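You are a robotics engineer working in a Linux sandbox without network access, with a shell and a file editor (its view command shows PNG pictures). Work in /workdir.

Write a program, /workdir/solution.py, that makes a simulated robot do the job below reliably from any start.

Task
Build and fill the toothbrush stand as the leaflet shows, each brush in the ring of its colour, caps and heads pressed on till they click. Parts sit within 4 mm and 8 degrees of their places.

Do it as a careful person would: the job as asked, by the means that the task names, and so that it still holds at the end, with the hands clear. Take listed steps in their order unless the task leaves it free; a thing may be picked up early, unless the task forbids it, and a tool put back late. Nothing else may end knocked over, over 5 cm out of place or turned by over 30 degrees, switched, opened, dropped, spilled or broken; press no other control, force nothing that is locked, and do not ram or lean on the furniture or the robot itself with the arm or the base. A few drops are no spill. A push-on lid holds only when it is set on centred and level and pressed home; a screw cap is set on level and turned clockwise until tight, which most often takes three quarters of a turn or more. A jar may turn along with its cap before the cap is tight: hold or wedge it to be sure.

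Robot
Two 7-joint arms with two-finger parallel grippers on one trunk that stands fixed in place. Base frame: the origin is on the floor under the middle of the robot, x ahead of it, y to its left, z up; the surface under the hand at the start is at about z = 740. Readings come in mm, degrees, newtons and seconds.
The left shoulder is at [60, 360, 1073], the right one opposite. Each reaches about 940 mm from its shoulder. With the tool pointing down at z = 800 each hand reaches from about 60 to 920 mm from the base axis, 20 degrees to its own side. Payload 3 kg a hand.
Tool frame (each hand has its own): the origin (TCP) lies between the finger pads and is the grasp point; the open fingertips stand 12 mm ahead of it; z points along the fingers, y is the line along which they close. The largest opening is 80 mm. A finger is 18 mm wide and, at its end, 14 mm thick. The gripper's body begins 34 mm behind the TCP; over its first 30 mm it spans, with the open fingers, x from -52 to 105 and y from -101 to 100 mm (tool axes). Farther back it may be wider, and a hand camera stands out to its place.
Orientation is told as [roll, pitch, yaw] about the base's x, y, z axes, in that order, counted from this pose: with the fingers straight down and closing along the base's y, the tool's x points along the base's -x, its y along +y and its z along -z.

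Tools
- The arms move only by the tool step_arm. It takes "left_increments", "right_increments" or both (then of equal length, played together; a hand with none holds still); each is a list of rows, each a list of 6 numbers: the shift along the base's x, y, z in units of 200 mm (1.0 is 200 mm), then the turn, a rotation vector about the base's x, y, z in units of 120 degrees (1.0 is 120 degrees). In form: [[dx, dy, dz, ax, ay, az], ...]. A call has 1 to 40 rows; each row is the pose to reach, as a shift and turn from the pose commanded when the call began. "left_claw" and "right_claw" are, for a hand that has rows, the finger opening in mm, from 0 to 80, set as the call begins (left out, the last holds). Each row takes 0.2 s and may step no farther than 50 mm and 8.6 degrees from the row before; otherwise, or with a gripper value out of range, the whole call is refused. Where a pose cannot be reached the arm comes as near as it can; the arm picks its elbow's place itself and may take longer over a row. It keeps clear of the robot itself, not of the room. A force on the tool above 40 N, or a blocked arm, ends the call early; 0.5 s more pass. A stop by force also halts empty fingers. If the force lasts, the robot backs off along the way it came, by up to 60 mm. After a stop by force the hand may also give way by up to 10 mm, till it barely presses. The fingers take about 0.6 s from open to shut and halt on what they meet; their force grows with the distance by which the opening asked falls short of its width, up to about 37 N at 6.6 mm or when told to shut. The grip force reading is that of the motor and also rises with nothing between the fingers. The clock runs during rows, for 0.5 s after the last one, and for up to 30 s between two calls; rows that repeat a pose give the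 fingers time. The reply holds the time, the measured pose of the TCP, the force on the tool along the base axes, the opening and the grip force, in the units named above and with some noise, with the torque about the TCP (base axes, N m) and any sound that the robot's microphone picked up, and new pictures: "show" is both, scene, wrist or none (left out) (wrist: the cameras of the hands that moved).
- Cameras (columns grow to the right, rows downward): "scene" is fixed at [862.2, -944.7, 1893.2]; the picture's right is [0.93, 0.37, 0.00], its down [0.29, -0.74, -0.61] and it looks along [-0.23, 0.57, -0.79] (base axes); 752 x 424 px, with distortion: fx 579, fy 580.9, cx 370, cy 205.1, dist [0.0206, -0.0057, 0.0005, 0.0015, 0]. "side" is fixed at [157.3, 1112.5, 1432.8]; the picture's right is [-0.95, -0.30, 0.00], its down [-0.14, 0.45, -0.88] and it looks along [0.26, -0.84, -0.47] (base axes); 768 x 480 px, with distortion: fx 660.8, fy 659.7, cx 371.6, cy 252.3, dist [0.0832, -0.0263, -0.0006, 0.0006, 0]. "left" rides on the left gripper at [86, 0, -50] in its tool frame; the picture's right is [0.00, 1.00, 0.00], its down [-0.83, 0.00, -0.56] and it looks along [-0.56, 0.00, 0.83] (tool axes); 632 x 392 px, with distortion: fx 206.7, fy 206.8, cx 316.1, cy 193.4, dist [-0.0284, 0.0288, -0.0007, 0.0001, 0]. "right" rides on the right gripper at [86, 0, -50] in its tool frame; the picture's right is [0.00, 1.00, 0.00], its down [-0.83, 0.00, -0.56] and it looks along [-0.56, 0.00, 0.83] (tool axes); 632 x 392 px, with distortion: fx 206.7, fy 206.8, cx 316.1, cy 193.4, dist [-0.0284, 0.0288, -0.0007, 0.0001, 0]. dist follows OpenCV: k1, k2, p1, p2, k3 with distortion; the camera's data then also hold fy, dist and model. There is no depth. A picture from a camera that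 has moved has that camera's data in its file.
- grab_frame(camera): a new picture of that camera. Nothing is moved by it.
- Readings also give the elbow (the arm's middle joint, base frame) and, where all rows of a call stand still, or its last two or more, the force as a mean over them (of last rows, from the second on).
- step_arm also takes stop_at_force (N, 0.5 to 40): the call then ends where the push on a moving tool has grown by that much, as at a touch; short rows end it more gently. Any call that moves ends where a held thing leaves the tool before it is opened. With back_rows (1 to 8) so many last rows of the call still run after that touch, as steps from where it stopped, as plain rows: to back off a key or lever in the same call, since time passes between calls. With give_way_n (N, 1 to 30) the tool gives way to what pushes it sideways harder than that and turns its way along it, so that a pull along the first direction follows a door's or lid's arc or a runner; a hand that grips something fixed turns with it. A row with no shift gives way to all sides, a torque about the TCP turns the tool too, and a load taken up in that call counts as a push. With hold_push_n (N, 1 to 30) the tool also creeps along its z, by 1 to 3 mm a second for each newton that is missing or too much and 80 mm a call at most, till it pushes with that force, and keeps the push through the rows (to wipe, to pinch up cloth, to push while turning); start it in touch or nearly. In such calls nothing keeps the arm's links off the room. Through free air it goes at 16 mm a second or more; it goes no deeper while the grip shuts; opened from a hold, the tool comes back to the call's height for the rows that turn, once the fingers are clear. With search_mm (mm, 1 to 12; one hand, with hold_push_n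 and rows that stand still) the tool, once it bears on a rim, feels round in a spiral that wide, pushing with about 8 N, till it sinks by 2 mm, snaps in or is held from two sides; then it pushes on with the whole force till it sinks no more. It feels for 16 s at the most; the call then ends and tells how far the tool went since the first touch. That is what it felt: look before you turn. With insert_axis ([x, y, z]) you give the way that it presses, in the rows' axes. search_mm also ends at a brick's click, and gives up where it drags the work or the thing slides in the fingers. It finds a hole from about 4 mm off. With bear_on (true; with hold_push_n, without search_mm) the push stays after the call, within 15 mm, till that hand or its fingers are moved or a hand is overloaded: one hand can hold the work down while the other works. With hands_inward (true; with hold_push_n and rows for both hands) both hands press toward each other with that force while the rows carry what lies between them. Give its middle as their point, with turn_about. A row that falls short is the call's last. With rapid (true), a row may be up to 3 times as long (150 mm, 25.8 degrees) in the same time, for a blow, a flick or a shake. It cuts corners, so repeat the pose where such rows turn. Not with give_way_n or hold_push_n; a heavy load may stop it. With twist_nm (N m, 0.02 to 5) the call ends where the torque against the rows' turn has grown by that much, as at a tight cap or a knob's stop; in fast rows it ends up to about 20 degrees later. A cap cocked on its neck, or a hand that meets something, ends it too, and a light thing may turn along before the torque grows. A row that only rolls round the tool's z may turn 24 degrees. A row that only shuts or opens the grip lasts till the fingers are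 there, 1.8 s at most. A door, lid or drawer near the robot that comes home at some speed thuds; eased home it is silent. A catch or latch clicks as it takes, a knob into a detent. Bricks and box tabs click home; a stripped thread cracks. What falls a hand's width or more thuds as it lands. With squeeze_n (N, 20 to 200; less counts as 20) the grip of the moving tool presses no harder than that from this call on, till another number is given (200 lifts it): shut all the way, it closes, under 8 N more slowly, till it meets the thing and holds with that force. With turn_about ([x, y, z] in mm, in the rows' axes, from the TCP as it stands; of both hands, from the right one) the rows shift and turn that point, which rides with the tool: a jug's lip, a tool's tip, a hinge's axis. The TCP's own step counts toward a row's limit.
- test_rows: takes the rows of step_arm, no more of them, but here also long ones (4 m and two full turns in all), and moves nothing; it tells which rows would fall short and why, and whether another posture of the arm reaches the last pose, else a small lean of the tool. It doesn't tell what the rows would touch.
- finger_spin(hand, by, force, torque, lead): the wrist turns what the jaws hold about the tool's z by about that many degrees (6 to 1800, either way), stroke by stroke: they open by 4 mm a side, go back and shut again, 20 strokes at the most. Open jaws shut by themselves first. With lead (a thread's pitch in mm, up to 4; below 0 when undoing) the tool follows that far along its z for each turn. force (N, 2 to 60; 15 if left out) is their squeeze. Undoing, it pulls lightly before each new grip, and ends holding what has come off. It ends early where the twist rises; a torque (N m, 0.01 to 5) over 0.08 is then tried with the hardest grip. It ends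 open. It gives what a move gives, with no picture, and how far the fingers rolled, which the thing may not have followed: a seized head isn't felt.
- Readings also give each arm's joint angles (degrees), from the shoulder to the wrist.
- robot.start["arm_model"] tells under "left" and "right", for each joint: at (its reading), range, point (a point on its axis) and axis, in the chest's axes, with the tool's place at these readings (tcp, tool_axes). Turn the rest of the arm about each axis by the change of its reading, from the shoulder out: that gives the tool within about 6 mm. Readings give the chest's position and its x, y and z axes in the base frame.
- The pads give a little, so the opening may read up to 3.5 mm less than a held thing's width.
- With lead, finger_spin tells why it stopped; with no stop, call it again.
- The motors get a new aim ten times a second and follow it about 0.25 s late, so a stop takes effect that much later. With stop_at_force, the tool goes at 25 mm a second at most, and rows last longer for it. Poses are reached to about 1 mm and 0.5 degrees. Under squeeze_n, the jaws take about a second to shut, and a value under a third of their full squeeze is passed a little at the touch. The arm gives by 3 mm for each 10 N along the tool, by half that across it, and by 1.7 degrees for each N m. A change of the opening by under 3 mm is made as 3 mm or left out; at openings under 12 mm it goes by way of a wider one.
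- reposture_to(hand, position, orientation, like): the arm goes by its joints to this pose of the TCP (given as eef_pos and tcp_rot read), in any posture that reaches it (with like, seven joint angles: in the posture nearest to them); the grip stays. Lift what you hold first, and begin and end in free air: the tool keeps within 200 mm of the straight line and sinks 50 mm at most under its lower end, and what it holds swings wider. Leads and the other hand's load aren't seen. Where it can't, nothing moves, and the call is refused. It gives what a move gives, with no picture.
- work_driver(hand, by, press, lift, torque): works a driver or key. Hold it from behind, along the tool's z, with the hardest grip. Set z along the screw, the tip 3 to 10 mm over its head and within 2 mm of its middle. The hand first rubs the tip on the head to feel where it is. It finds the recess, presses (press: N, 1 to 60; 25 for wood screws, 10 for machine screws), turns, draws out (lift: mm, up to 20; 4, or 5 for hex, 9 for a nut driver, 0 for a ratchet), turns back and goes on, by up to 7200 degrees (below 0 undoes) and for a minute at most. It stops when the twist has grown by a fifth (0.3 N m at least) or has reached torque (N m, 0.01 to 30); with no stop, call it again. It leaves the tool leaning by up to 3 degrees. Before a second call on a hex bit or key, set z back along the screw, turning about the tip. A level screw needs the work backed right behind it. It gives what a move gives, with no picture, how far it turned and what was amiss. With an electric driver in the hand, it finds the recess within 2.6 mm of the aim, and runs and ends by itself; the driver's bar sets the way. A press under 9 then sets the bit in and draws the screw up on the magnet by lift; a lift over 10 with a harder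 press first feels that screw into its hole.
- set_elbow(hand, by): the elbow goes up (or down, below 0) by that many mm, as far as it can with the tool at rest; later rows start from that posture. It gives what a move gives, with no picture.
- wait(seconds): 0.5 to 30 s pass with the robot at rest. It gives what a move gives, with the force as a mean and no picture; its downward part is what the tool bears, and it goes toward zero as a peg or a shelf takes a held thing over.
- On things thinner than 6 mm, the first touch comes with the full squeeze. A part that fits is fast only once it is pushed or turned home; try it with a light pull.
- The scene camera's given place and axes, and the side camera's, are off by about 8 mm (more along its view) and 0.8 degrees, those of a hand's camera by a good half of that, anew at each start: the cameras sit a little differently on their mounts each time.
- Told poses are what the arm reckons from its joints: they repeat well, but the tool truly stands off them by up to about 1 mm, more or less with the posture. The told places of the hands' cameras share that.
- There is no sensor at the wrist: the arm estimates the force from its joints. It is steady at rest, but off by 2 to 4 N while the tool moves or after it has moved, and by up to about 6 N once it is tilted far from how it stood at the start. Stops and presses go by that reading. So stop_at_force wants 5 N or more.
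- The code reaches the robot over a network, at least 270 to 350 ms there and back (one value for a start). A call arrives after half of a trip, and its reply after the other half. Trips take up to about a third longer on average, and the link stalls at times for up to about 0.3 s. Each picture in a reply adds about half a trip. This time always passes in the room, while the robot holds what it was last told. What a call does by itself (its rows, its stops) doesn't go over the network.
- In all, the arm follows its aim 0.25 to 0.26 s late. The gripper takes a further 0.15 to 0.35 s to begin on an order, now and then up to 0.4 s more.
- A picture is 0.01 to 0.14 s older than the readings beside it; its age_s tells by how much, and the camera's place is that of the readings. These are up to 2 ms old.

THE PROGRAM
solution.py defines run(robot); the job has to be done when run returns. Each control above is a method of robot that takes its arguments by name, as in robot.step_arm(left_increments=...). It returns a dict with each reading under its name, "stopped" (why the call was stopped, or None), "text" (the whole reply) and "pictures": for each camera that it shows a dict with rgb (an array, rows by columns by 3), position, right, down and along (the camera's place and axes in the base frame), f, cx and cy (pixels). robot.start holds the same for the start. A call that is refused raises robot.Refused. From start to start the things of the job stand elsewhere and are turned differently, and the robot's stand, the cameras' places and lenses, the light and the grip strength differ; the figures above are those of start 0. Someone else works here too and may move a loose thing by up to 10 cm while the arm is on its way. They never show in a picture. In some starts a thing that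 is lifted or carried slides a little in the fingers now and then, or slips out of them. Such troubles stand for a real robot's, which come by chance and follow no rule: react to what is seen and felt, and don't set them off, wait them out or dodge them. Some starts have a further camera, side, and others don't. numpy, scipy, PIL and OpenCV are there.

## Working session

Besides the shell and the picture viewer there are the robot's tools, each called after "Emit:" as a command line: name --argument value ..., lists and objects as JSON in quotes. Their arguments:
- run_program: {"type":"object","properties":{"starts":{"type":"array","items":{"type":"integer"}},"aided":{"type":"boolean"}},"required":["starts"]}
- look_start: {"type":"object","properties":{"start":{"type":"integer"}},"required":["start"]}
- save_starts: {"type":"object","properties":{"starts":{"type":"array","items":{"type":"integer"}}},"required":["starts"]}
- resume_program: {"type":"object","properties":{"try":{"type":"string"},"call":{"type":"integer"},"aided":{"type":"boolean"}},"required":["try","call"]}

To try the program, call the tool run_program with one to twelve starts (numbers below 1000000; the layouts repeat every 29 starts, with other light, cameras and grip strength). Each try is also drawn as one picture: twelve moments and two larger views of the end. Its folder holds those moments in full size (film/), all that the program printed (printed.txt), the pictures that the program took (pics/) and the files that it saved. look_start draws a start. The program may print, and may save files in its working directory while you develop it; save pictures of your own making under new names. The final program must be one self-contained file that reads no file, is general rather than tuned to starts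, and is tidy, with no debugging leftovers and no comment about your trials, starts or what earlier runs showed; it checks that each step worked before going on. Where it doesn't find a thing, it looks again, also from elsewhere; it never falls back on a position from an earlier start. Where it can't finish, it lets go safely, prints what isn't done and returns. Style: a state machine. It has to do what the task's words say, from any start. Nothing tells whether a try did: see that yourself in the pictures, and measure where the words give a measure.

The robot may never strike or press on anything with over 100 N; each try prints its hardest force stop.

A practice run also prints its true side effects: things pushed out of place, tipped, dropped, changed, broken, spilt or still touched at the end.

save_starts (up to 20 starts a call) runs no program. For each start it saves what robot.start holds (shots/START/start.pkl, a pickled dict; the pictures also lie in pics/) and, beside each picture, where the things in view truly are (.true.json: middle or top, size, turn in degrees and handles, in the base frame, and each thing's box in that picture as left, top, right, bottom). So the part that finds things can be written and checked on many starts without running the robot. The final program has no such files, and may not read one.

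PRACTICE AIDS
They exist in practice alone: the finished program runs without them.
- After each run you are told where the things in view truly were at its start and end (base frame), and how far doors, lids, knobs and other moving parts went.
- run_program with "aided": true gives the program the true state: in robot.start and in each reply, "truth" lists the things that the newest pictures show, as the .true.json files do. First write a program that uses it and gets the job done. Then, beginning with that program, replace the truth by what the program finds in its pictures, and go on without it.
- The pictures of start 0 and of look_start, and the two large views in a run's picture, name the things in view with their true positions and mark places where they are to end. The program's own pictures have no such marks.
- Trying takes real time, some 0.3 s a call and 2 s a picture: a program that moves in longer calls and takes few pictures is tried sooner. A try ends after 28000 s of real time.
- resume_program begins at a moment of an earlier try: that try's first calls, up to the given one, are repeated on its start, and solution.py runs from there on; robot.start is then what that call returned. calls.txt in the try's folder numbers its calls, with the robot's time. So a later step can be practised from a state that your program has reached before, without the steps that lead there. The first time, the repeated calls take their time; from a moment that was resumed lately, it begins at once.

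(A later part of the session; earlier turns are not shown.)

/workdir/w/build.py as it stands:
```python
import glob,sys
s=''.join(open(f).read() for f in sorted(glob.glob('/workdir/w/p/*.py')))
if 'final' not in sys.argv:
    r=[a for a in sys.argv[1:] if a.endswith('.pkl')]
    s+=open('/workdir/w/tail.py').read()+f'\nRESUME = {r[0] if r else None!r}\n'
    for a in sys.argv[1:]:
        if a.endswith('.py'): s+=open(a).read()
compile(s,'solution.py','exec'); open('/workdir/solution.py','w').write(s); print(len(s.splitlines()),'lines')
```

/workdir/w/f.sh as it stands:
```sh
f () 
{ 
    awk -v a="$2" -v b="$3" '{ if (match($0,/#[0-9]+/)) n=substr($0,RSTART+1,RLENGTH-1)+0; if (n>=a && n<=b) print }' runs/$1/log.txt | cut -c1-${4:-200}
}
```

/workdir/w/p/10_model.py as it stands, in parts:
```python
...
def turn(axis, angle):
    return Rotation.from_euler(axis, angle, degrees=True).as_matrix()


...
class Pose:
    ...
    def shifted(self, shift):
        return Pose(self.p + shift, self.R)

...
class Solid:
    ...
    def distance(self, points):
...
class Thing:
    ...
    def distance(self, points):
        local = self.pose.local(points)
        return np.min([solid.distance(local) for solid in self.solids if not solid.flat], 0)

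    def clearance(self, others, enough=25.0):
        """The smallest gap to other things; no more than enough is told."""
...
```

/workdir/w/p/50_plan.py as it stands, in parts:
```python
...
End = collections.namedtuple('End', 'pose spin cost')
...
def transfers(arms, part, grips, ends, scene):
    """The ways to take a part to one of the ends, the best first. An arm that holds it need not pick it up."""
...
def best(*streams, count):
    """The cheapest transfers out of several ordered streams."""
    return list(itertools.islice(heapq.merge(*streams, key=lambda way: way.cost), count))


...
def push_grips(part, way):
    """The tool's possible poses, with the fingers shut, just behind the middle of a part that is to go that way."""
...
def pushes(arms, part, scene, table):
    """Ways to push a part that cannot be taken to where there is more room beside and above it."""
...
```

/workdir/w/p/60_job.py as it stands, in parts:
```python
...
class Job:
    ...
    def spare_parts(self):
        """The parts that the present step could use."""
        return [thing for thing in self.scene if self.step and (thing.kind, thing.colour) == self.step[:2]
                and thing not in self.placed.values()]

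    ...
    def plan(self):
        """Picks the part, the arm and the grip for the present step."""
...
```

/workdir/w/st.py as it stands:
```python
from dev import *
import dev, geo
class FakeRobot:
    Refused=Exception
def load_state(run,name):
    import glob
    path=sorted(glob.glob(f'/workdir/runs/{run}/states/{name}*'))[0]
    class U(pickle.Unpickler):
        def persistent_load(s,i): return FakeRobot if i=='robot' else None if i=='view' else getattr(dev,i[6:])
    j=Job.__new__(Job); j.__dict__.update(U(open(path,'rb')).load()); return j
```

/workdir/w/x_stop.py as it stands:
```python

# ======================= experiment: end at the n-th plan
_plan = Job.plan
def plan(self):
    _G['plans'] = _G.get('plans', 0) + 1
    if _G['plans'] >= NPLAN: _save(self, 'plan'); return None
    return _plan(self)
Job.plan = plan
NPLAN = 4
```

```bash
cd /workdir; . w/f.sh; f 041_start511 144 208 200 | grep -v "search\|^  fit" | grep -v "LOOK$" ; f 041_start511 150 154 200 | grep LOOK; grep -h "w43\|w4[0-9]" runs/041_start511/log.txt | grep squeeze | cut -c1-160
```

```text
== plan #144 ('shelf', 'white', 0) 
== approach #145 ('shelf', 'white', 0) shelf left cost 15.0 spin None end [670.  605.  757.6] tilt 7>7
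== grasp #147 ('shelf', 'white', 0) 
   #148 t393 l n1 [688.  308.2 788.8] h-90/8 e[0.2 0.4 0.6] 0.2 F[-0.5, 0.7, -0.2] w55.9 q3:-13    
   #149 t395 l n9 [687.8 307.  759.7] h-90/8 e[ 0.  -0.8 -0.1] 0.4 F[0.0, -0.1, -0.3] w55.9 q3:-10 {'stop_at_force': 10}   
   #151 t399 l n2 [687.7 307.2 759.7] h-89/8 e[ 0.   0.  -0.1] 0.1 F[-0.3, 0.1, 0.1] w43.7 q3:-10 {'squeeze_n': 20}   
== carry #152 ('shelf', 'white', 0) 
   SLIPPED [680.7 409.5 801.7] 0.0 stopped in row 7 (left hand): the held thing left the tool; the commanded pose is now the measured one
== slipped #153 ('shelf', 'white', 0) 
   #154 t404 l n2 [680.2 409.6 861.6] h-68/8 e[-0.5  0.1 -0.1] 0.2 F[-1.1, 1.3, -0.5] w56.1 q3:-22    
== next_step #155 ('shelf', 'white', 0) 
== find #155 ('shelf', 'white', 0) shelf [679.3 409.2 740. ] y-68.5 l0.0
  locate shelf 0.97 [685.  369.9 751.5] y-86.1 l27.1
== examine #162 ('shelf', 'white', 0) shelf [685.  369.9 751.5] y-86.1 l27.1
  locate shelf 0.98 [685.  369.6 750.6] y-86.1 l27.2
  orient shelf [685.1 369.5 750.2] y-86.1 l27.4 centre [680.6 369.2 758.8] axis [-0.46, -0.03, 0.89] b0.97
== next_step #168 ('shelf', 'white', 0) 
== plan #168 ('shelf', 'white', 0) 
== approach #169 ('shelf', 'white', 0) shelf left cost 17.0 spin None end [670.  605.  757.2] tilt 12>12
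== grasp #171 ('shelf', 'white', 0) 
   #172 t458 l n1 [682.6 368.1 789.1] h-86/12 e[ 0.5 -1.   0. ] 0.3 F[1.1, 0.0, -0.9] w55.9 q3:-8    
   #173 t460 l n8 [682.  369.5 761.2] h-86/12 e[-0.1  0.4 -0.1] 0.5 F[1.0, -0.1, 1.1] w55.9 q3:-8 {'stop_at_force': 10}   
   #175 t464 l n2 [682.1 369.4 761.3] h-86/12 e[0. 0. 0.] 0.0 F[1.0, -0.1, 1.1] w43.7 q3:-8 {'squeeze_n': 20}   
== carry #176 ('shelf', 'white', 0) 
   #178 t471 l n1 [667.9 602.1 781.8] h-26/12 e[-0.1 -0.1  0.3] 0.3 F[-0.1, 1.0, -1.4] w43.5 q3:-19    
== lower #178 ('shelf', 'white', 0) height 14.3 err(tool) [  0.1  -0.1 -14.3] heard False
   #179 t476 l n23 [667.8 602.2 761.1] h-26/12 e[-0.1  0.1  6.6] 0.2 F[-0.9, -0.4, 0.4] w43.5 q3:-18 {'stop_at_force': 8}  22 (left hand): the force on the tool changed by as much as  
== release #179 ('shelf', 'white', 0) height -6.4 err(tool) [ 0.2 -0.1  6.4] heard False
   #180 t478 l n2 [667.8 602.2 761.1] h-26/12 e[0. 0. 0.] 0.0 F[-0.9, -0.3, 0.6] w56.6 q3:-18 {'squeeze_n': 200}   
== verify #180 ('shelf', 'white', 0) 
== examine #182 ('shelf', 'white', 0) shelf [670.  605.  750.2] y-26.1 l27.4
   #190 t500 l n22 [704.2 605.1 870.1] h-105/2 e[-0.3 -0.1  0.1] 0.2 F[-0.6, 0.3, 1.0] w80.0 q3:2    
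  locate shelf 0.98 [668.1 602.3 740. ] y-25.6 l0.3
  orient shelf [668.  602.3 740. ] y-25.6 l0.0 centre [668.  602.3 749.7] axis [0.0, -0.0, 1.0] b0.98
== next_step #191 ('shelf', 'white', 0) 
== plan #191 ('shelf', 'white', 0) 
== approach #192 ('shelf', 'white', 0) shelf left cost 2.7 spin 0 end [566.3 -31.  806. ] tilt 0>0
== grasp #194 ('shelf', 'white', 0) 
   #195 t517 l n1 [668.1 601.8 767.7] h-26/0 e[-0.1 -0.1  0. ] 0.2 F[0.0, 1.7, 0.1] w55.9 q3:-13    
   #196 t519 l n4 [668.3 602.4 755.9] h-26/0 e[0.1 0.5 0.3] 0.4 F[-0.5, 0.8, -0.9] w55.9 q3:-12 {'stop_at_force': 10}   
== carry #198 ('shelf', 'white', 0) 
== align #199 ('shelf', 'white', 0) 
== insert #201 ('shelf', 'white', 0) target [566.6 -30.5 806.5] y171.4 l0.0
   #202 t540 l n6 [567.6 -30.1 844.5] h171/0 e[ 0.7 -0.   0.6] 0.4 F[-1.4, 0.2, -1.6] w43.0 q3:23 {'stop_at_force': 12}   
   #203 t542 l n6 [566.9 -29.4 843.5] h171/0 e[-0.4  0.7 -0.4] 0.4 F[1.1, 0.9, -0.6] w43.0 q3:23 {'stop_at_force': 12}   
   #204 t544 l n6 [566.8 -30.4 843.9] h171/1 e[-0.1 -0.7  0. ] 0.5 F[-0.2, 0.8, -0.6] w43.0 q3:23 {'stop_at_force': 12}   
== lower #204 ('shelf', 'white', 0) height 22.0 err(tool) [ -0.1   0.4 -22. ] heard False
   #205 t550 l n25 [567.4 -30.4 821.8] h171/0 e[0.6 0.  6.9] 0.5 F[0.5, 0.9, -0.2] w43.0 q3:22 {'stop_at_force': 8}  24 (left hand): the force on the tool changed by as much as  
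== release #205 ('shelf', 'white', 0) height -0.1 err(tool) [0.6 0.2 0.1] heard False
   #206 t551 l n2 [567.2 -29.9 821.9] h171/0 e[-0.2  0.5  0.1] 0.3 F[0.1, 1.3, -1.4] w56.1 q3:22 {'squeeze_n': 200}   
== verify #206 ('shelf', 'white', 0) 
== next_step #208 ('shelf', 'white', 0) 
   #150 t396 l n1 [687.7 307.2 759.8] h-90/8 e[-0.1  0.2  0.1] 0.0 F[-0.4, 0.1, 0.1] w55.9 q3:-10    LOOK
   #152 t400 l n2 [687.7 307.3 759.7] h-89/8 e[0.  0.1 0. ] 0.0 F[-0.4, 0.3, 0.1] w43.7 q3:-10 {'squeeze_n': 200}   LOOK
   #151 t399 l n2 [687.7 307.2 759.7] h-89/8 e[ 0.   0.  -0.1] 0.1 F[-0.3, 0.1, 0.1] w43.7 q3:-10 {'squeeze_n': 20}   
   #152 t400 l n2 [687.7 307.3 759.7] h-89/8 e[0.  0.1 0. ] 0.0 F[-0.4, 0.3, 0.1] w43.7 q3:-10 {'squeeze_n': 200}   LOOK
   #175 t464 l n2 [682.1 369.4 761.3] h-86/12 e[0. 0. 0.] 0.0 F[1.0, -0.1, 1.1] w43.7 q3:-8 {'squeeze_n': 20}   
   #176 t466 l n2 [682.  369.4 761.3] h-86/12 e[-0.1  0.   0. ] 0.1 F[1.2, -0.3, 1.1] w43.5 q3:-8 {'squeeze_n': 200}   LOOK
   #198 t523 l n2 [668.2 602.3 755.8] h-26/0 e[0.1 0.  0. ] 0.1 F[-0.5, 0.5, -0.8] w43.0 q3:-12 {'squeeze_n': 200}   LOOK
```

```bash
cd /workdir/w; sed -i 's/^NPLAN = .*/NPLAN = 3/' x_stop.py; python3 build.py x_stop.py /workdir/runs/039_start515/states/0102_plan.pkl
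```

```text
2300 lines
```

Emit:
resume_program --try "039_start515" --call 102

```text
start 515: the program ran to its end; ended at 408 s after 66 calls; force stops 0; side effects: none; picture: runs/042_start515/film.png
truly, at the start (base frame, mm): bamboo base middle [418.0, -14.0, 753.0], turned -90.0 degrees; side board middle [428.0, 384.0, 784.0], turned -85.0 degrees; rinsing cup middle [342.0, 182.0, 775.0], turned 111.0 degrees; side board middle [434.0, 324.0, 784.0], turned -85.0 degrees; rinsing cup middle [280.0, 311.0, 775.0], turned -139.0 degrees; brush shelf middle [579.0, 404.0, 762.0], turned -63.0 degrees; pink brush handle middle [613.0, -252.0, 810.0], turned -71.0 degrees; green brush handle middle [580.0, -158.0, 810.0], turned -71.0 degrees; blue brush handle middle [630.0, -300.0, 810.0], turned -71.0 degrees; orange brush handle middle [597.0, -205.0, 810.0], turned -71.0 degrees; toothpaste dispenser middle [357.0, -280.0, 789.0], turned 97.0 degrees; sand timer middle [562.0, -38.0, 774.0], turned 51.0 degrees; pin cap middle [535.0, 167.0, 747.0], turned -123.0 degrees; pin cap middle [257.0, 379.0, 747.0], turned 148.0 degrees; pink brush head middle [549.0, -222.0, 778.0], turned -71.0 degrees; green brush head middle [582.0, -316.0, 778.0], turned -71.0 degrees
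truly, at the end (base frame, mm): bamboo base middle [418.0, -14.0, 753.0], turned -90.0 degrees; side board middle [459.0, -135.0, 787.0], turned -90.0 degrees; rinsing cup middle [342.0, 182.0, 775.0], turned 111.0 degrees; side board middle [458.0, 109.0, 787.0], turned -90.0 degrees; rinsing cup middle [280.0, 311.0, 775.0], turned -139.0 degrees; brush shelf middle [458.0, -14.0, 811.0], turned -89.0 degrees; pink brush handle middle [457.0, 64.0, 812.0], turned -89.0 degrees; green brush handle middle [580.0, -158.0, 810.0], turned -71.0 degrees; blue brush handle middle [630.0, -300.0, 810.0], turned -71.0 degrees; orange brush handle middle [597.0, -205.0, 810.0], turned -71.0 degrees; toothpaste dispenser middle [357.0, -280.0, 789.0], turned 97.0 degrees; sand timer middle [562.0, -38.0, 774.0], turned 51.0 degrees; pin cap middle [458.0, 109.0, 823.0], turned -123.0 degrees; pin cap middle [459.0, -135.0, 823.0], turned -1.0 degrees; pink brush head middle [549.0, -222.0, 778.0], turned -71.0 degrees; green brush head middle [582.0, -316.0, 778.0], turned -71.0 degrees
| placed 6 calls 168 cpu 34
```

```bash
cd /workdir; . w/f.sh; f 042_start515 102 300 200 | grep -v "search\|^  fit" | grep -v "LOOK$" | cut -c1-170 | awk '/cannot follow/{c++; if(c>2) next} {print}' | head -50; ls runs/039_start513/states | grep plan; cd w; python3 build.py x_stop.py /workdir/runs/039_start513/states/0238_plan.pkl
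```

```text
== plan #102 ('cap', 'white', 122) 
   cannot follow right [ 460.2 -135.3  831.4] 60 right hand would fall short: row 2, 3, 4, 5 (row 2: the arm would meet the other arm; short by 45.0 mm and 11.0 degrees; 
   cannot follow right [ 460.2 -135.3  831.4] 50 right hand would fall short: row 2, 3, 4, 5 (row 2: the arm would meet the other arm; short by 45.0 mm and 11.0 degrees; 
   #134 t315 r n21 [ 539.7 -739.7 1059.6] h-30/0 e[-0.3  0.3 -0.4] 0.3 F[-0.8, -0.5, 0.9] w40.0 q3:-12    
== approach #135 ('cap', 'white', 122) cap left cost 12.7 spin -60 end [ 460.2 -135.3  816. ] tilt 42>42
== grasp #137 ('cap', 'white', 122) 
   #138 t322 l n1 [257.9 379.8 775.3] h50/42 e[ 0.6  0.5 -0.1] 0.5 F[-0.8, 0.1, 2.8] w40.3 q3:-1    
   #139 t324 l n5 [257.1 379.1 758.6] h50/42 e[-0.2 -0.2  0.3] 0.5 F[-2.1, -1.0, 3.3] w40.3 q3:-1 {'stop_at_force': 10}   
== carry #141 ('cap', 'white', 122) 
== align #142 ('cap', 'white', 122) 
== insert #144 ('cap', 'white', 122) target [ 460.1 -135.7  816.1] y-149.7 l0.0
   #145 t341 l n6 [ 460.3 -135.1  846.3] h-99/42 e[ 0.   0.4 -0.3] 0.2 F[-3.6, 0.0, 1.9] w18.9 q3:25 {'stop_at_force': 12}   
   #146 t343 l n6 [ 460.3 -135.   846.2] h-99/42 e[ 0.   0.3 -0.4] 0.2 F[-2.9, 0.7, 1.3] w18.9 q3:25 {'stop_at_force': 12}   
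   #147 t345 l n6 [ 460.4 -135.6  846.8] h-99/42 e[ 0.1 -0.3  0.2] 0.2 F[-3.4, 1.5, 2.7] w18.9 q3:25 {'stop_at_force': 12}   
== lower #147 ('cap', 'white', 122) height 12.2 err(tool) [ -0.1   0.1 -12.2] heard False
   #148 t349 l n16 [ 460.3 -136.7  836. ] h-99/42 e[-0.1 -1.1  8.4] 0.1 F[-2.3, 1.0, 3.0] w18.9 q3:25 {'stop_at_force': 8}  14 (left hand): the force on the tool changed 
== press #148 ('cap', 'white', 122) height 1.4 err(tool) [-1.2  0.2 -1.4] heard False
   #149 t353 l n16 [ 460.1 -136.9  832.5] h-99/42 e[-0.2 -0.2 11.9] 0.2 F[-2.6, -0.8, 3.4] w18.7 q3:25 {'stop_at_force': 26} snap 16 (left hand): the force on the tool ch
== release #149 ('cap', 'white', 122) height -2.1 err(tool) [-1.5  0.   2.1] heard True
   #150 t354 l n2 [ 460.  -135.4  832.9] h-99/42 e[-0.1  1.5  0.4] 0.1 F[-2.0, -0.8, 1.9] w39.8 q3:25 {'squeeze_n': 200}   
== verify #150 ('cap', 'white', 122) 
== next_step #152 ('cap', 'white', 122) 
== plan #152 ('handle', 'pink', -78.0) 
   #153 t365 l n22 [ 539.7  739.6 1059.9] h30/0 e[-0.3 -0.4 -0.1] 0.2 F[-0.7, 1.1, 1.2] w39.8 q3:-14    
== approach #154 ('handle', 'pink', -78.0) pink handle right cost 2.3 spin 0 end [459.6  63.9 748. ] tilt 0>0
== grasp #156 ('handle', 'pink', -78.0) 
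   #157 t372 r n1 [ 614.1 -252.2  892.2] h-21/0 e[-0.   0.1 -0.3] 0.2 F[0.3, -0.5, 1.9] w37.1 q3:8    
   #158 t376 r n14 [ 614.1 -252.5  844.4] h-21/0 e[-0.  -0.2  0. ] 0.3 F[0.1, -0.2, 0.9] w37.1 q3:8 {'stop_at_force': 10}   
== carry #160 ('handle', 'pink', -78.0) 
== align #161 ('handle', 'pink', -78.0) 
== insert #163 ('handle', 'pink', -78.0) target [459.4  64.  748.3] y-89.6 l0.0
   #164 t394 r n6 [459.7  64.  916.8] h-40/0 e[ 0.4  0.1 -0.2] 0.3 F[-0.1, -1.2, -0.1] w25.0 q3:22 {'stop_at_force': 12}   
== lower #164 ('handle', 'pink', -78.0) height 69.8 err(tool) [ -0.2   0.3 -69.8] heard False
   #165 t402 r n39 [459.8  63.6 846.6] h-40/0 e[ 0.1 -0.4  6.6] 0.0 F[-0.7, 0.1, 1.1] w25.0 q3:20 {'stop_at_force': 8}  39 (right hand): the force on the tool changed by 
== release #165 ('handle', 'pink', -78.0) height -0.4 err(tool) [-0.5  0.   0.4] heard False
   #166 t404 r n2 [459.8  63.6 846.6] h-40/0 e[0. 0. 0.] 0.0 F[-0.2, -0.6, 0.9] w38.0 q3:20 {'squeeze_n': 200}   
== verify #166 ('handle', 'pink', -78.0) 
== next_step #168 ('handle', 'pink', -78.0) 
0035_plan.pkl
0050_plan.pkl
0065_plan.pkl
0083_plan.pkl
0100_plan.pkl
0119_plan.pkl
0138_plan.pkl
0158_plan.pkl
0177_plan.pkl
0197_plan.pkl
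0218_plan.pkl
0238_plan.pkl
0291_plan.pkl
0293_plan.pkl
2300 lines
```

Emit:
resume_program --try "039_start513" --call 238

```text
start 513: the program ran to its end; ended at 780 s after 41 calls; force stops 0; side effects: none; picture: runs/043_start513/film.png
truly, at the start (base frame, mm): bamboo base middle [724.0, 8.0, 753.0], turned 80.0 degrees; side board middle [581.0, 301.0, 784.0], turned -77.0 degrees; rinsing cup middle [569.0, -76.0, 775.0], turned -25.0 degrees; side board middle [594.0, 242.0, 784.0], turned -77.0 degrees; rinsing cup middle [512.0, 84.0, 775.0], turned 176.0 degrees; brush shelf middle [768.0, 352.0, 762.0], turned -84.0 degrees; pink brush handle middle [800.0, -370.0, 810.0], turned -106.0 degrees; green brush handle middle [828.0, -273.0, 810.0], turned -106.0 degrees; blue brush handle middle [786.0, -418.0, 810.0], turned -106.0 degrees; orange brush handle middle [814.0, -322.0, 810.0], turned -106.0 degrees; toothpaste dispenser middle [601.0, -215.0, 789.0], turned -40.0 degrees; sand timer middle [703.0, -173.0, 774.0], turned 101.0 degrees; pin cap middle [486.0, 277.0, 747.0], turned -17.0 degrees; pin cap middle [496.0, 144.0, 747.0], turned 74.0 degrees; pink brush head middle [766.0, -308.0, 778.0], turned -106.0 degrees; green brush head middle [738.0, -404.0, 778.0], turned -106.0 degrees
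truly, at the end (base frame, mm): bamboo base middle [724.0, 8.0, 753.0], turned 80.0 degrees; side board middle [707.0, 135.0, 787.0], turned -100.0 degrees; rinsing cup middle [569.0, -76.0, 775.0], turned -25.0 degrees; side board middle [663.0, -105.0, 787.0], turned -101.0 degrees; rinsing cup middle [512.0, 84.0, 775.0], turned 176.0 degrees; brush shelf middle [685.0, 15.0, 811.0], turned 80.0 degrees; pink brush handle middle [671.0, -61.0, 812.0], turned 79.0 degrees; green brush handle middle [681.0, -10.0, 812.0], turned 79.0 degrees; blue brush handle middle [690.0, 41.0, 812.0], turned 80.0 degrees; orange brush handle middle [699.0, 92.0, 812.0], turned 80.0 degrees; toothpaste dispenser middle [601.0, -215.0, 789.0], turned -40.0 degrees; sand timer middle [703.0, -173.0, 774.0], turned 101.0 degrees; pin cap middle [663.0, -105.0, 823.0], turned -14.0 degrees; pin cap middle [707.0, 135.0, 823.0], turned 76.0 degrees; pink brush head middle [672.0, -61.0, 892.0], turned 79.0 degrees; green brush head middle [682.0, -10.0, 892.0], turned 81.0 degrees
| placed 13 calls 279 cpu 11
```

```bash
cd /workdir/w; cat > t53.py <<'E'
from st import *
import os
for run in ('038_start501','039_start516','038_start506'):
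  for f in sorted(glob.glob(f'/workdir/runs/{run}/states/*plan.pkl')):
    j=load_state(run,os.path.basename(f))
    for p in j.spare_parts():
        if p.pose.lean>30: print(run,os.path.basename(f),p,p.centre,p.pose.R[:,2],[(str(t),round(p.clearance([t],80))) for t in j.scene if t is not p and p.clearance([t],80)<80])
E
python3 t53.py
```

```text
038_start501 0314_plan.pkl timer [ 660.03 -520.57  752.07] [-0.74 -0.67 -0.01] [('rack', 58)]
038_start501 0346_plan.pkl timer [ 514.64 -172.55  751.88] [1.   0.09 0.  ] [('base', 22), ('dispenser', 58)]
038_start501 0375_plan.pkl timer [ 482.85 -266.47  751.82] [-0.99 -0.1  -0.  ] []
```

```bash
cd /workdir/w; cat > x_push.py <<'E'

# ======================= experiment: shove the fallen part against the rack, then push it free
_wts = ways_to_seat
def ways_to_seat(arms, parts, seat, scene, table):
    _G['w'] = _G.get('w', 0) + 1; part = parts[0]
    if _G['w'] == 1:
        rack = next(t for t in scene if t.kind == 'rack'); m = copy.copy(part); opts = []
        for a in range(0, 360, 10):
            way = turn('z', a)[:, 0]; m.pose = part.pose.shifted(way * 60); opts.append((rack.distance([m.centre])[0], a))
        way = turn('z', min(opts)[1])[:, 0]
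        d = next(d for d in range(10, 200, 2) if rack.distance([part.centre + way * d])[0] < 13)
        yield best(transfers(arms, part, push_grips(part, way), [End(part.pose.shifted(way * d), None, 0)], scene), count=5)
    if _G['w'] == 2: yield pushes(arms, part, scene, table)
    yield from _wts(arms, parts, seat, scene, table)
E
sed -i 's/^NPLAN = .*/NPLAN = 6/' x_stop.py; python3 build.py x_stop.py x_push.py /workdir/runs/038_start501/states/0314_plan.pkl
```

```text
2314 lines
```

Emit:
resume_program --try "038_start501" --call 314

```text
start 501: the program ran to its end; ended at 1118 s after 96 calls; force stops 0; side effects: none; picture: runs/044_start501/film.png
truly, at the start (base frame, mm): bamboo base middle [627.0, -29.0, 753.0], turned -79.0 degrees; side board middle [639.0, 238.0, 784.0], turned -90.0 degrees; rinsing cup middle [620.0, 341.0, 775.0], turned 160.0 degrees; side board middle [639.0, 178.0, 784.0], turned -90.0 degrees; rinsing cup middle [505.0, 389.0, 775.0], turned 153.0 degrees; brush shelf middle [738.0, 310.0, 762.0], turned -88.0 degrees; pink brush handle middle [685.0, -362.0, 810.0], turned -91.0 degrees; green brush handle middle [686.0, -262.0, 810.0], turned -91.0 degrees; blue brush handle middle [684.0, -412.0, 810.0], turned -91.0 degrees; orange brush handle middle [685.0, -312.0, 810.0], turned -91.0 degrees; toothpaste dispenser middle [472.0, -92.0, 789.0], turned -21.0 degrees; sand timer middle [718.0, -559.0, 774.0], turned -91.0 degrees; pin cap middle [501.0, 238.0, 747.0], turned 22.0 degrees; pin cap middle [449.0, 247.0, 747.0], turned 84.0 degrees; pink brush head middle [635.0, -312.0, 778.0], turned -91.0 degrees; green brush head middle [634.0, -412.0, 778.0], turned -91.0 degrees
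truly, at the end (base frame, mm): bamboo base middle [627.0, -29.0, 753.0], turned -79.0 degrees; side board middle [644.0, 98.0, 787.0], turned -79.0 degrees; rinsing cup middle [574.0, 58.0, 793.0], turned 161.0 degrees; side board middle [690.0, -142.0, 787.0], turned -79.0 degrees; rinsing cup middle [505.0, 389.0, 775.0], turned 153.0 degrees; brush shelf middle [667.0, -21.0, 811.0], turned -79.0 degrees; pink brush handle middle [652.0, 56.0, 812.0], turned -79.0 degrees; green brush handle middle [662.0, 5.0, 812.0], turned -79.0 degrees; blue brush handle middle [672.0, -46.0, 812.0], turned -79.0 degrees; orange brush handle middle [682.0, -97.0, 812.0], turned -79.0 degrees; toothpaste dispenser middle [587.0, -9.0, 797.0], turned -19.0 degrees; sand timer middle [597.0, -63.0, 782.0], turned 170.0 degrees; pin cap middle [644.0, 98.0, 823.0], turned 25.0 degrees; pin cap middle [690.0, -142.0, 823.0], turned 83.0 degrees; pink brush head middle [651.0, 55.0, 892.0], turned -80.0 degrees; green brush head middle [661.0, 4.0, 892.0], turned -78.0 degrees
plan #314 timer ; find #321 timer timer [ 680.; plan #335 timer ; plan #357 timer ; shift #367 timer; | placed 16 calls 410 cpu 49
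```

```bash
cd /workdir; . w/f.sh; f 044_start501 314 500 200 | grep -v "search\|^  fit\|locate" | grep -v "LOOK$" | cut -c1-170 | awk '/cannot follow/{c++; if(c>2) next} {print}' | head -60
```

```text
== plan #314 ('timer', 'white', 28) 
== approach #316 ('timer', 'white', 28) timer right cost 0.8 spin None end [ 679.5 -430.8  752.3] tilt 0>0
== push #318 ('timer', 'white', 28) 
   #319 t875 r n8 [ 655.3 -569.5  762.1] h-0/0 e[ 0.1 -0.2  0.4] 0.4 F[-0.3, -0.3, 2.5] w0.0 q3:11 {'stop_at_force': 10}   
   #320 t883 r n36 [ 654.4 -497.6  761.7] h-0/0 e[ 0.   0.1 -0.9] 0.2 F[-0.1, -2.5, 2.5] w0.0 q3:11 {'stop_at_force': 12}   
   #321 t885 r n4 [ 654.3 -497.3  821.2] h-0/0 e[-0.1  0.3 -0.5] 0.1 F[0.3, -0.6, 0.7] w0.0 q3:12    
== next_step #321 ('timer', 'white', 28) 
== find #321 ('timer', 'white', 28) timer [ 680.5 -502.4  751.3] y-137.8 l90.4
== examine #327 ('timer', 'white', 28) timer [ 651.4 -458.2  751.6] y-134.6 l90.1
  orient timer [ 651.4 -458.6  752.4] y-132.1 l90.6 centre [ 632.9 -477.3  752.2] axis [-0.7, -0.71, -0.01] b0.90
== next_step #335 ('timer', 'white', 28) 
== plan #335 ('timer', 'white', 28) 
== approach #336 ('timer', 'white', 28) timer right cost 5.2 spin None end [ 480. -175.  740.] tilt 27>64
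== grasp #338 ('timer', 'white', 28) 
   #339 t939 r n1 [ 606.4 -504.3  784.8] h46/27 e[ 0.2 -0.6  0.1] 0.3 F[0.1, -0.3, 1.3] w36.0 q3:48    
   #340 t942 r n8 [ 605.8 -503.8  759. ] h45/27 e[-0.4 -0.1  0.1] 0.3 F[0.5, -0.4, 2.5] w36.0 q3:44 {'stop_at_force': 10}   
   #342 t946 r n2 [ 605.8 -503.6  759. ] h45/27 e[0.  0.1 0. ] 0.1 F[0.3, -0.6, 2.2] w22.6 q3:44 {'squeeze_n': 20}   
== carry #343 ('timer', 'white', 28) 
   #345 t954 r n1 [ 484.1 -179.2  816.3] h-44/63 e[-0.  -0.3 -0.6] 0.1 F[1.4, 1.9, 2.0] w22.3 q3:39    
== lower #345 ('timer', 'white', 28) height 13.4 err(tool) [ -0.2  -0.3 -13.4] heard False
   #346 t958 r n23 [ 484.1 -179.2  803.7] h-44/63 e[ 0.   0.  13.8] 0.5 F[1.1, 0.3, 4.0] w22.3 q3:38 {'stop_at_force': 8}  15 (right hand): the force on the tool changed 
== release #346 ('timer', 'white', 28) height 0.8 err(tool) [-0.2  0.2 -0.8] heard False
   #347 t960 r n2 [ 484.1 -179.2  803.7] h-44/63 e[0. 0. 0.] 0.1 F[1.0, 0.4, 3.8] w36.3 q3:38 {'squeeze_n': 200}   
== verify #347 ('timer', 'white', 28) 
== examine #349 ('timer', 'white', 28) timer [ 480. -175.  740.] y137.9 l0.0
  orient timer [ 478.6 -173.5  740. ] y138.0 l0.0 centre [ 478.6 -173.5  766.4] axis [0.0, 0.0, 1.0] b0.81
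== next_step #357 ('timer', 'white', 28) 
== plan #357 ('timer', 'white', 28) 
== approach #359 ('timer', 'white', 28) timer right cost 3.4 spin 80 end [596.8 -63.1 748. ] tilt 7>7
== grasp #361 ('timer', 'white', 28) 
   #362 t996 r n1 [ 478.7 -174.5  826.8] h138/7 e[0.2 0.  0.2] 0.4 F[-1.1, 0.6, 3.1] w44.0 q3:33    
   #363 t998 r n7 [ 478.6 -174.   804. ] h138/7 e[0.1 0.5 0.6] 0.4 F[-0.5, -1.3, 3.1] w44.0 q3:30 {'stop_at_force': 10}   
== carry #365 ('timer', 'white', 28) 
== align #366 ('timer', 'white', 28) 
  SHIFT [-1.   0.   1.9] r[-0.  -1.1 -0. ]
== carry #367 ('timer', 'white', 28) 
== align #368 ('timer', 'white', 28) 
== insert #370 ('timer', 'white', 28) target [596.4 -63.3 748.1] y0.7 l0.2
   #371 t1022 r n6 [596.2 -63.3 826. ] h0/6 e[-0.8  0.5 -0.1] 0.5 F[-1.0, -0.4, 3.6] w22.3 q3:-2 {'stop_at_force': 12}   
   #372 t1024 r n6 [596.6 -63.5 826.1] h1/5 e[-0.1  0.3  0. ] 0.3 F[-0.4, -1.0, 2.8] w22.3 q3:-2 {'stop_at_force': 12}   
   #373 t1026 r n6 [597.2 -64.3 826.4] h1/6 e[ 0.5 -0.7  0.3] 0.5 F[-0.6, -0.6, 3.8] w22.3 q3:-2 {'stop_at_force': 12}   
== lower #373 ('timer', 'white', 28) height 12.4 err(tool) [ -0.3  -0.  -12.4] heard False
   #374 t1030 r n17 [597.2 -64.  813.9] h1/6 e[0.  0.3 6.9] 0.0 F[-0.9, -0.4, 3.3] w22.3 q3:-2 {'stop_at_force': 8}  16 (right hand): the force on the tool changed by as 
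== release #374 ('timer', 'white', 28) height -0.1 err(tool) [-0.3  0.3  0.1] heard False
   #375 t1032 r n2 [597.2 -64.  813.9] h1/6 e[0. 0. 0.] 0.0 F[-1.0, -0.4, 3.3] w44.3 q3:-2 {'squeeze_n': 200}   
== verify #375 ('timer', 'white', 28) 
== next_step #377 ('timer', 'white', 28) 
== plan #377 ('dispenser', 'white', -28) 
== approach #378 ('dispenser', 'white', -28) dispenser right cost 0.4 spin 90 end [586.   -8.2 748. ] tilt 0>0
== grasp #380 ('dispenser', 'white', -28) 
   #381 t1043 r n1 [471.3 -91.8 856.2] h9/0 e[-0.5  0.3 -0.1] 0.2 F[-0.2, -0.5, 2.6] w51.5 q3:2    
   #382 t1045 r n8 [472.3 -91.9 828.9] h9/0 e[0.5 0.2 0.5] 0.3 F[-1.0, -0.3, 3.0] w51.5 q3:2 {'stop_at_force': 10}   
== carry #384 ('dispenser', 'white', -28) 
== align #385 ('dispenser', 'white', -28) 
== insert #387 ('dispenser', 'white', -28) target [585.7  -8.3 748. ] y10.8 l0.1
   #388 t1061 r n6 [586.5  -9.  848.9] h11/0 e[ 0.1 -0.5  0. ] 0.1 F[0.0, 0.2, 2.1] w29.8 q3:3 {'stop_at_force': 12}   
   #389 t1063 r n6 [586.5  -8.2 848.7] h11/0 e[ 0.   0.6 -0.2] 0.1 F[-0.5, -1.2, 3.4] w29.8 q3:3 {'stop_at_force': 12}   
== lower #389 ('dispenser', 'white', -28) height 11.8 err(tool) [ -0.1   0.2 -11.8] heard False
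   #390 t1068 r n16 [586.9  -8.2 836.7] h11/0 e[0.4 0.  6.8] 0.1 F[-1.2, -1.5, 3.2] w29.8 q3:3 {'stop_at_force': 8}  16 (right hand): the force on the tool changed by as 
== release #390 ('dispenser', 'white', -28) height -0.2 err(tool) [-0.7  0.1  0.2] heard False
```

```bash
cd /workdir/w; python3 build.py
```

```text
2291 lines
```

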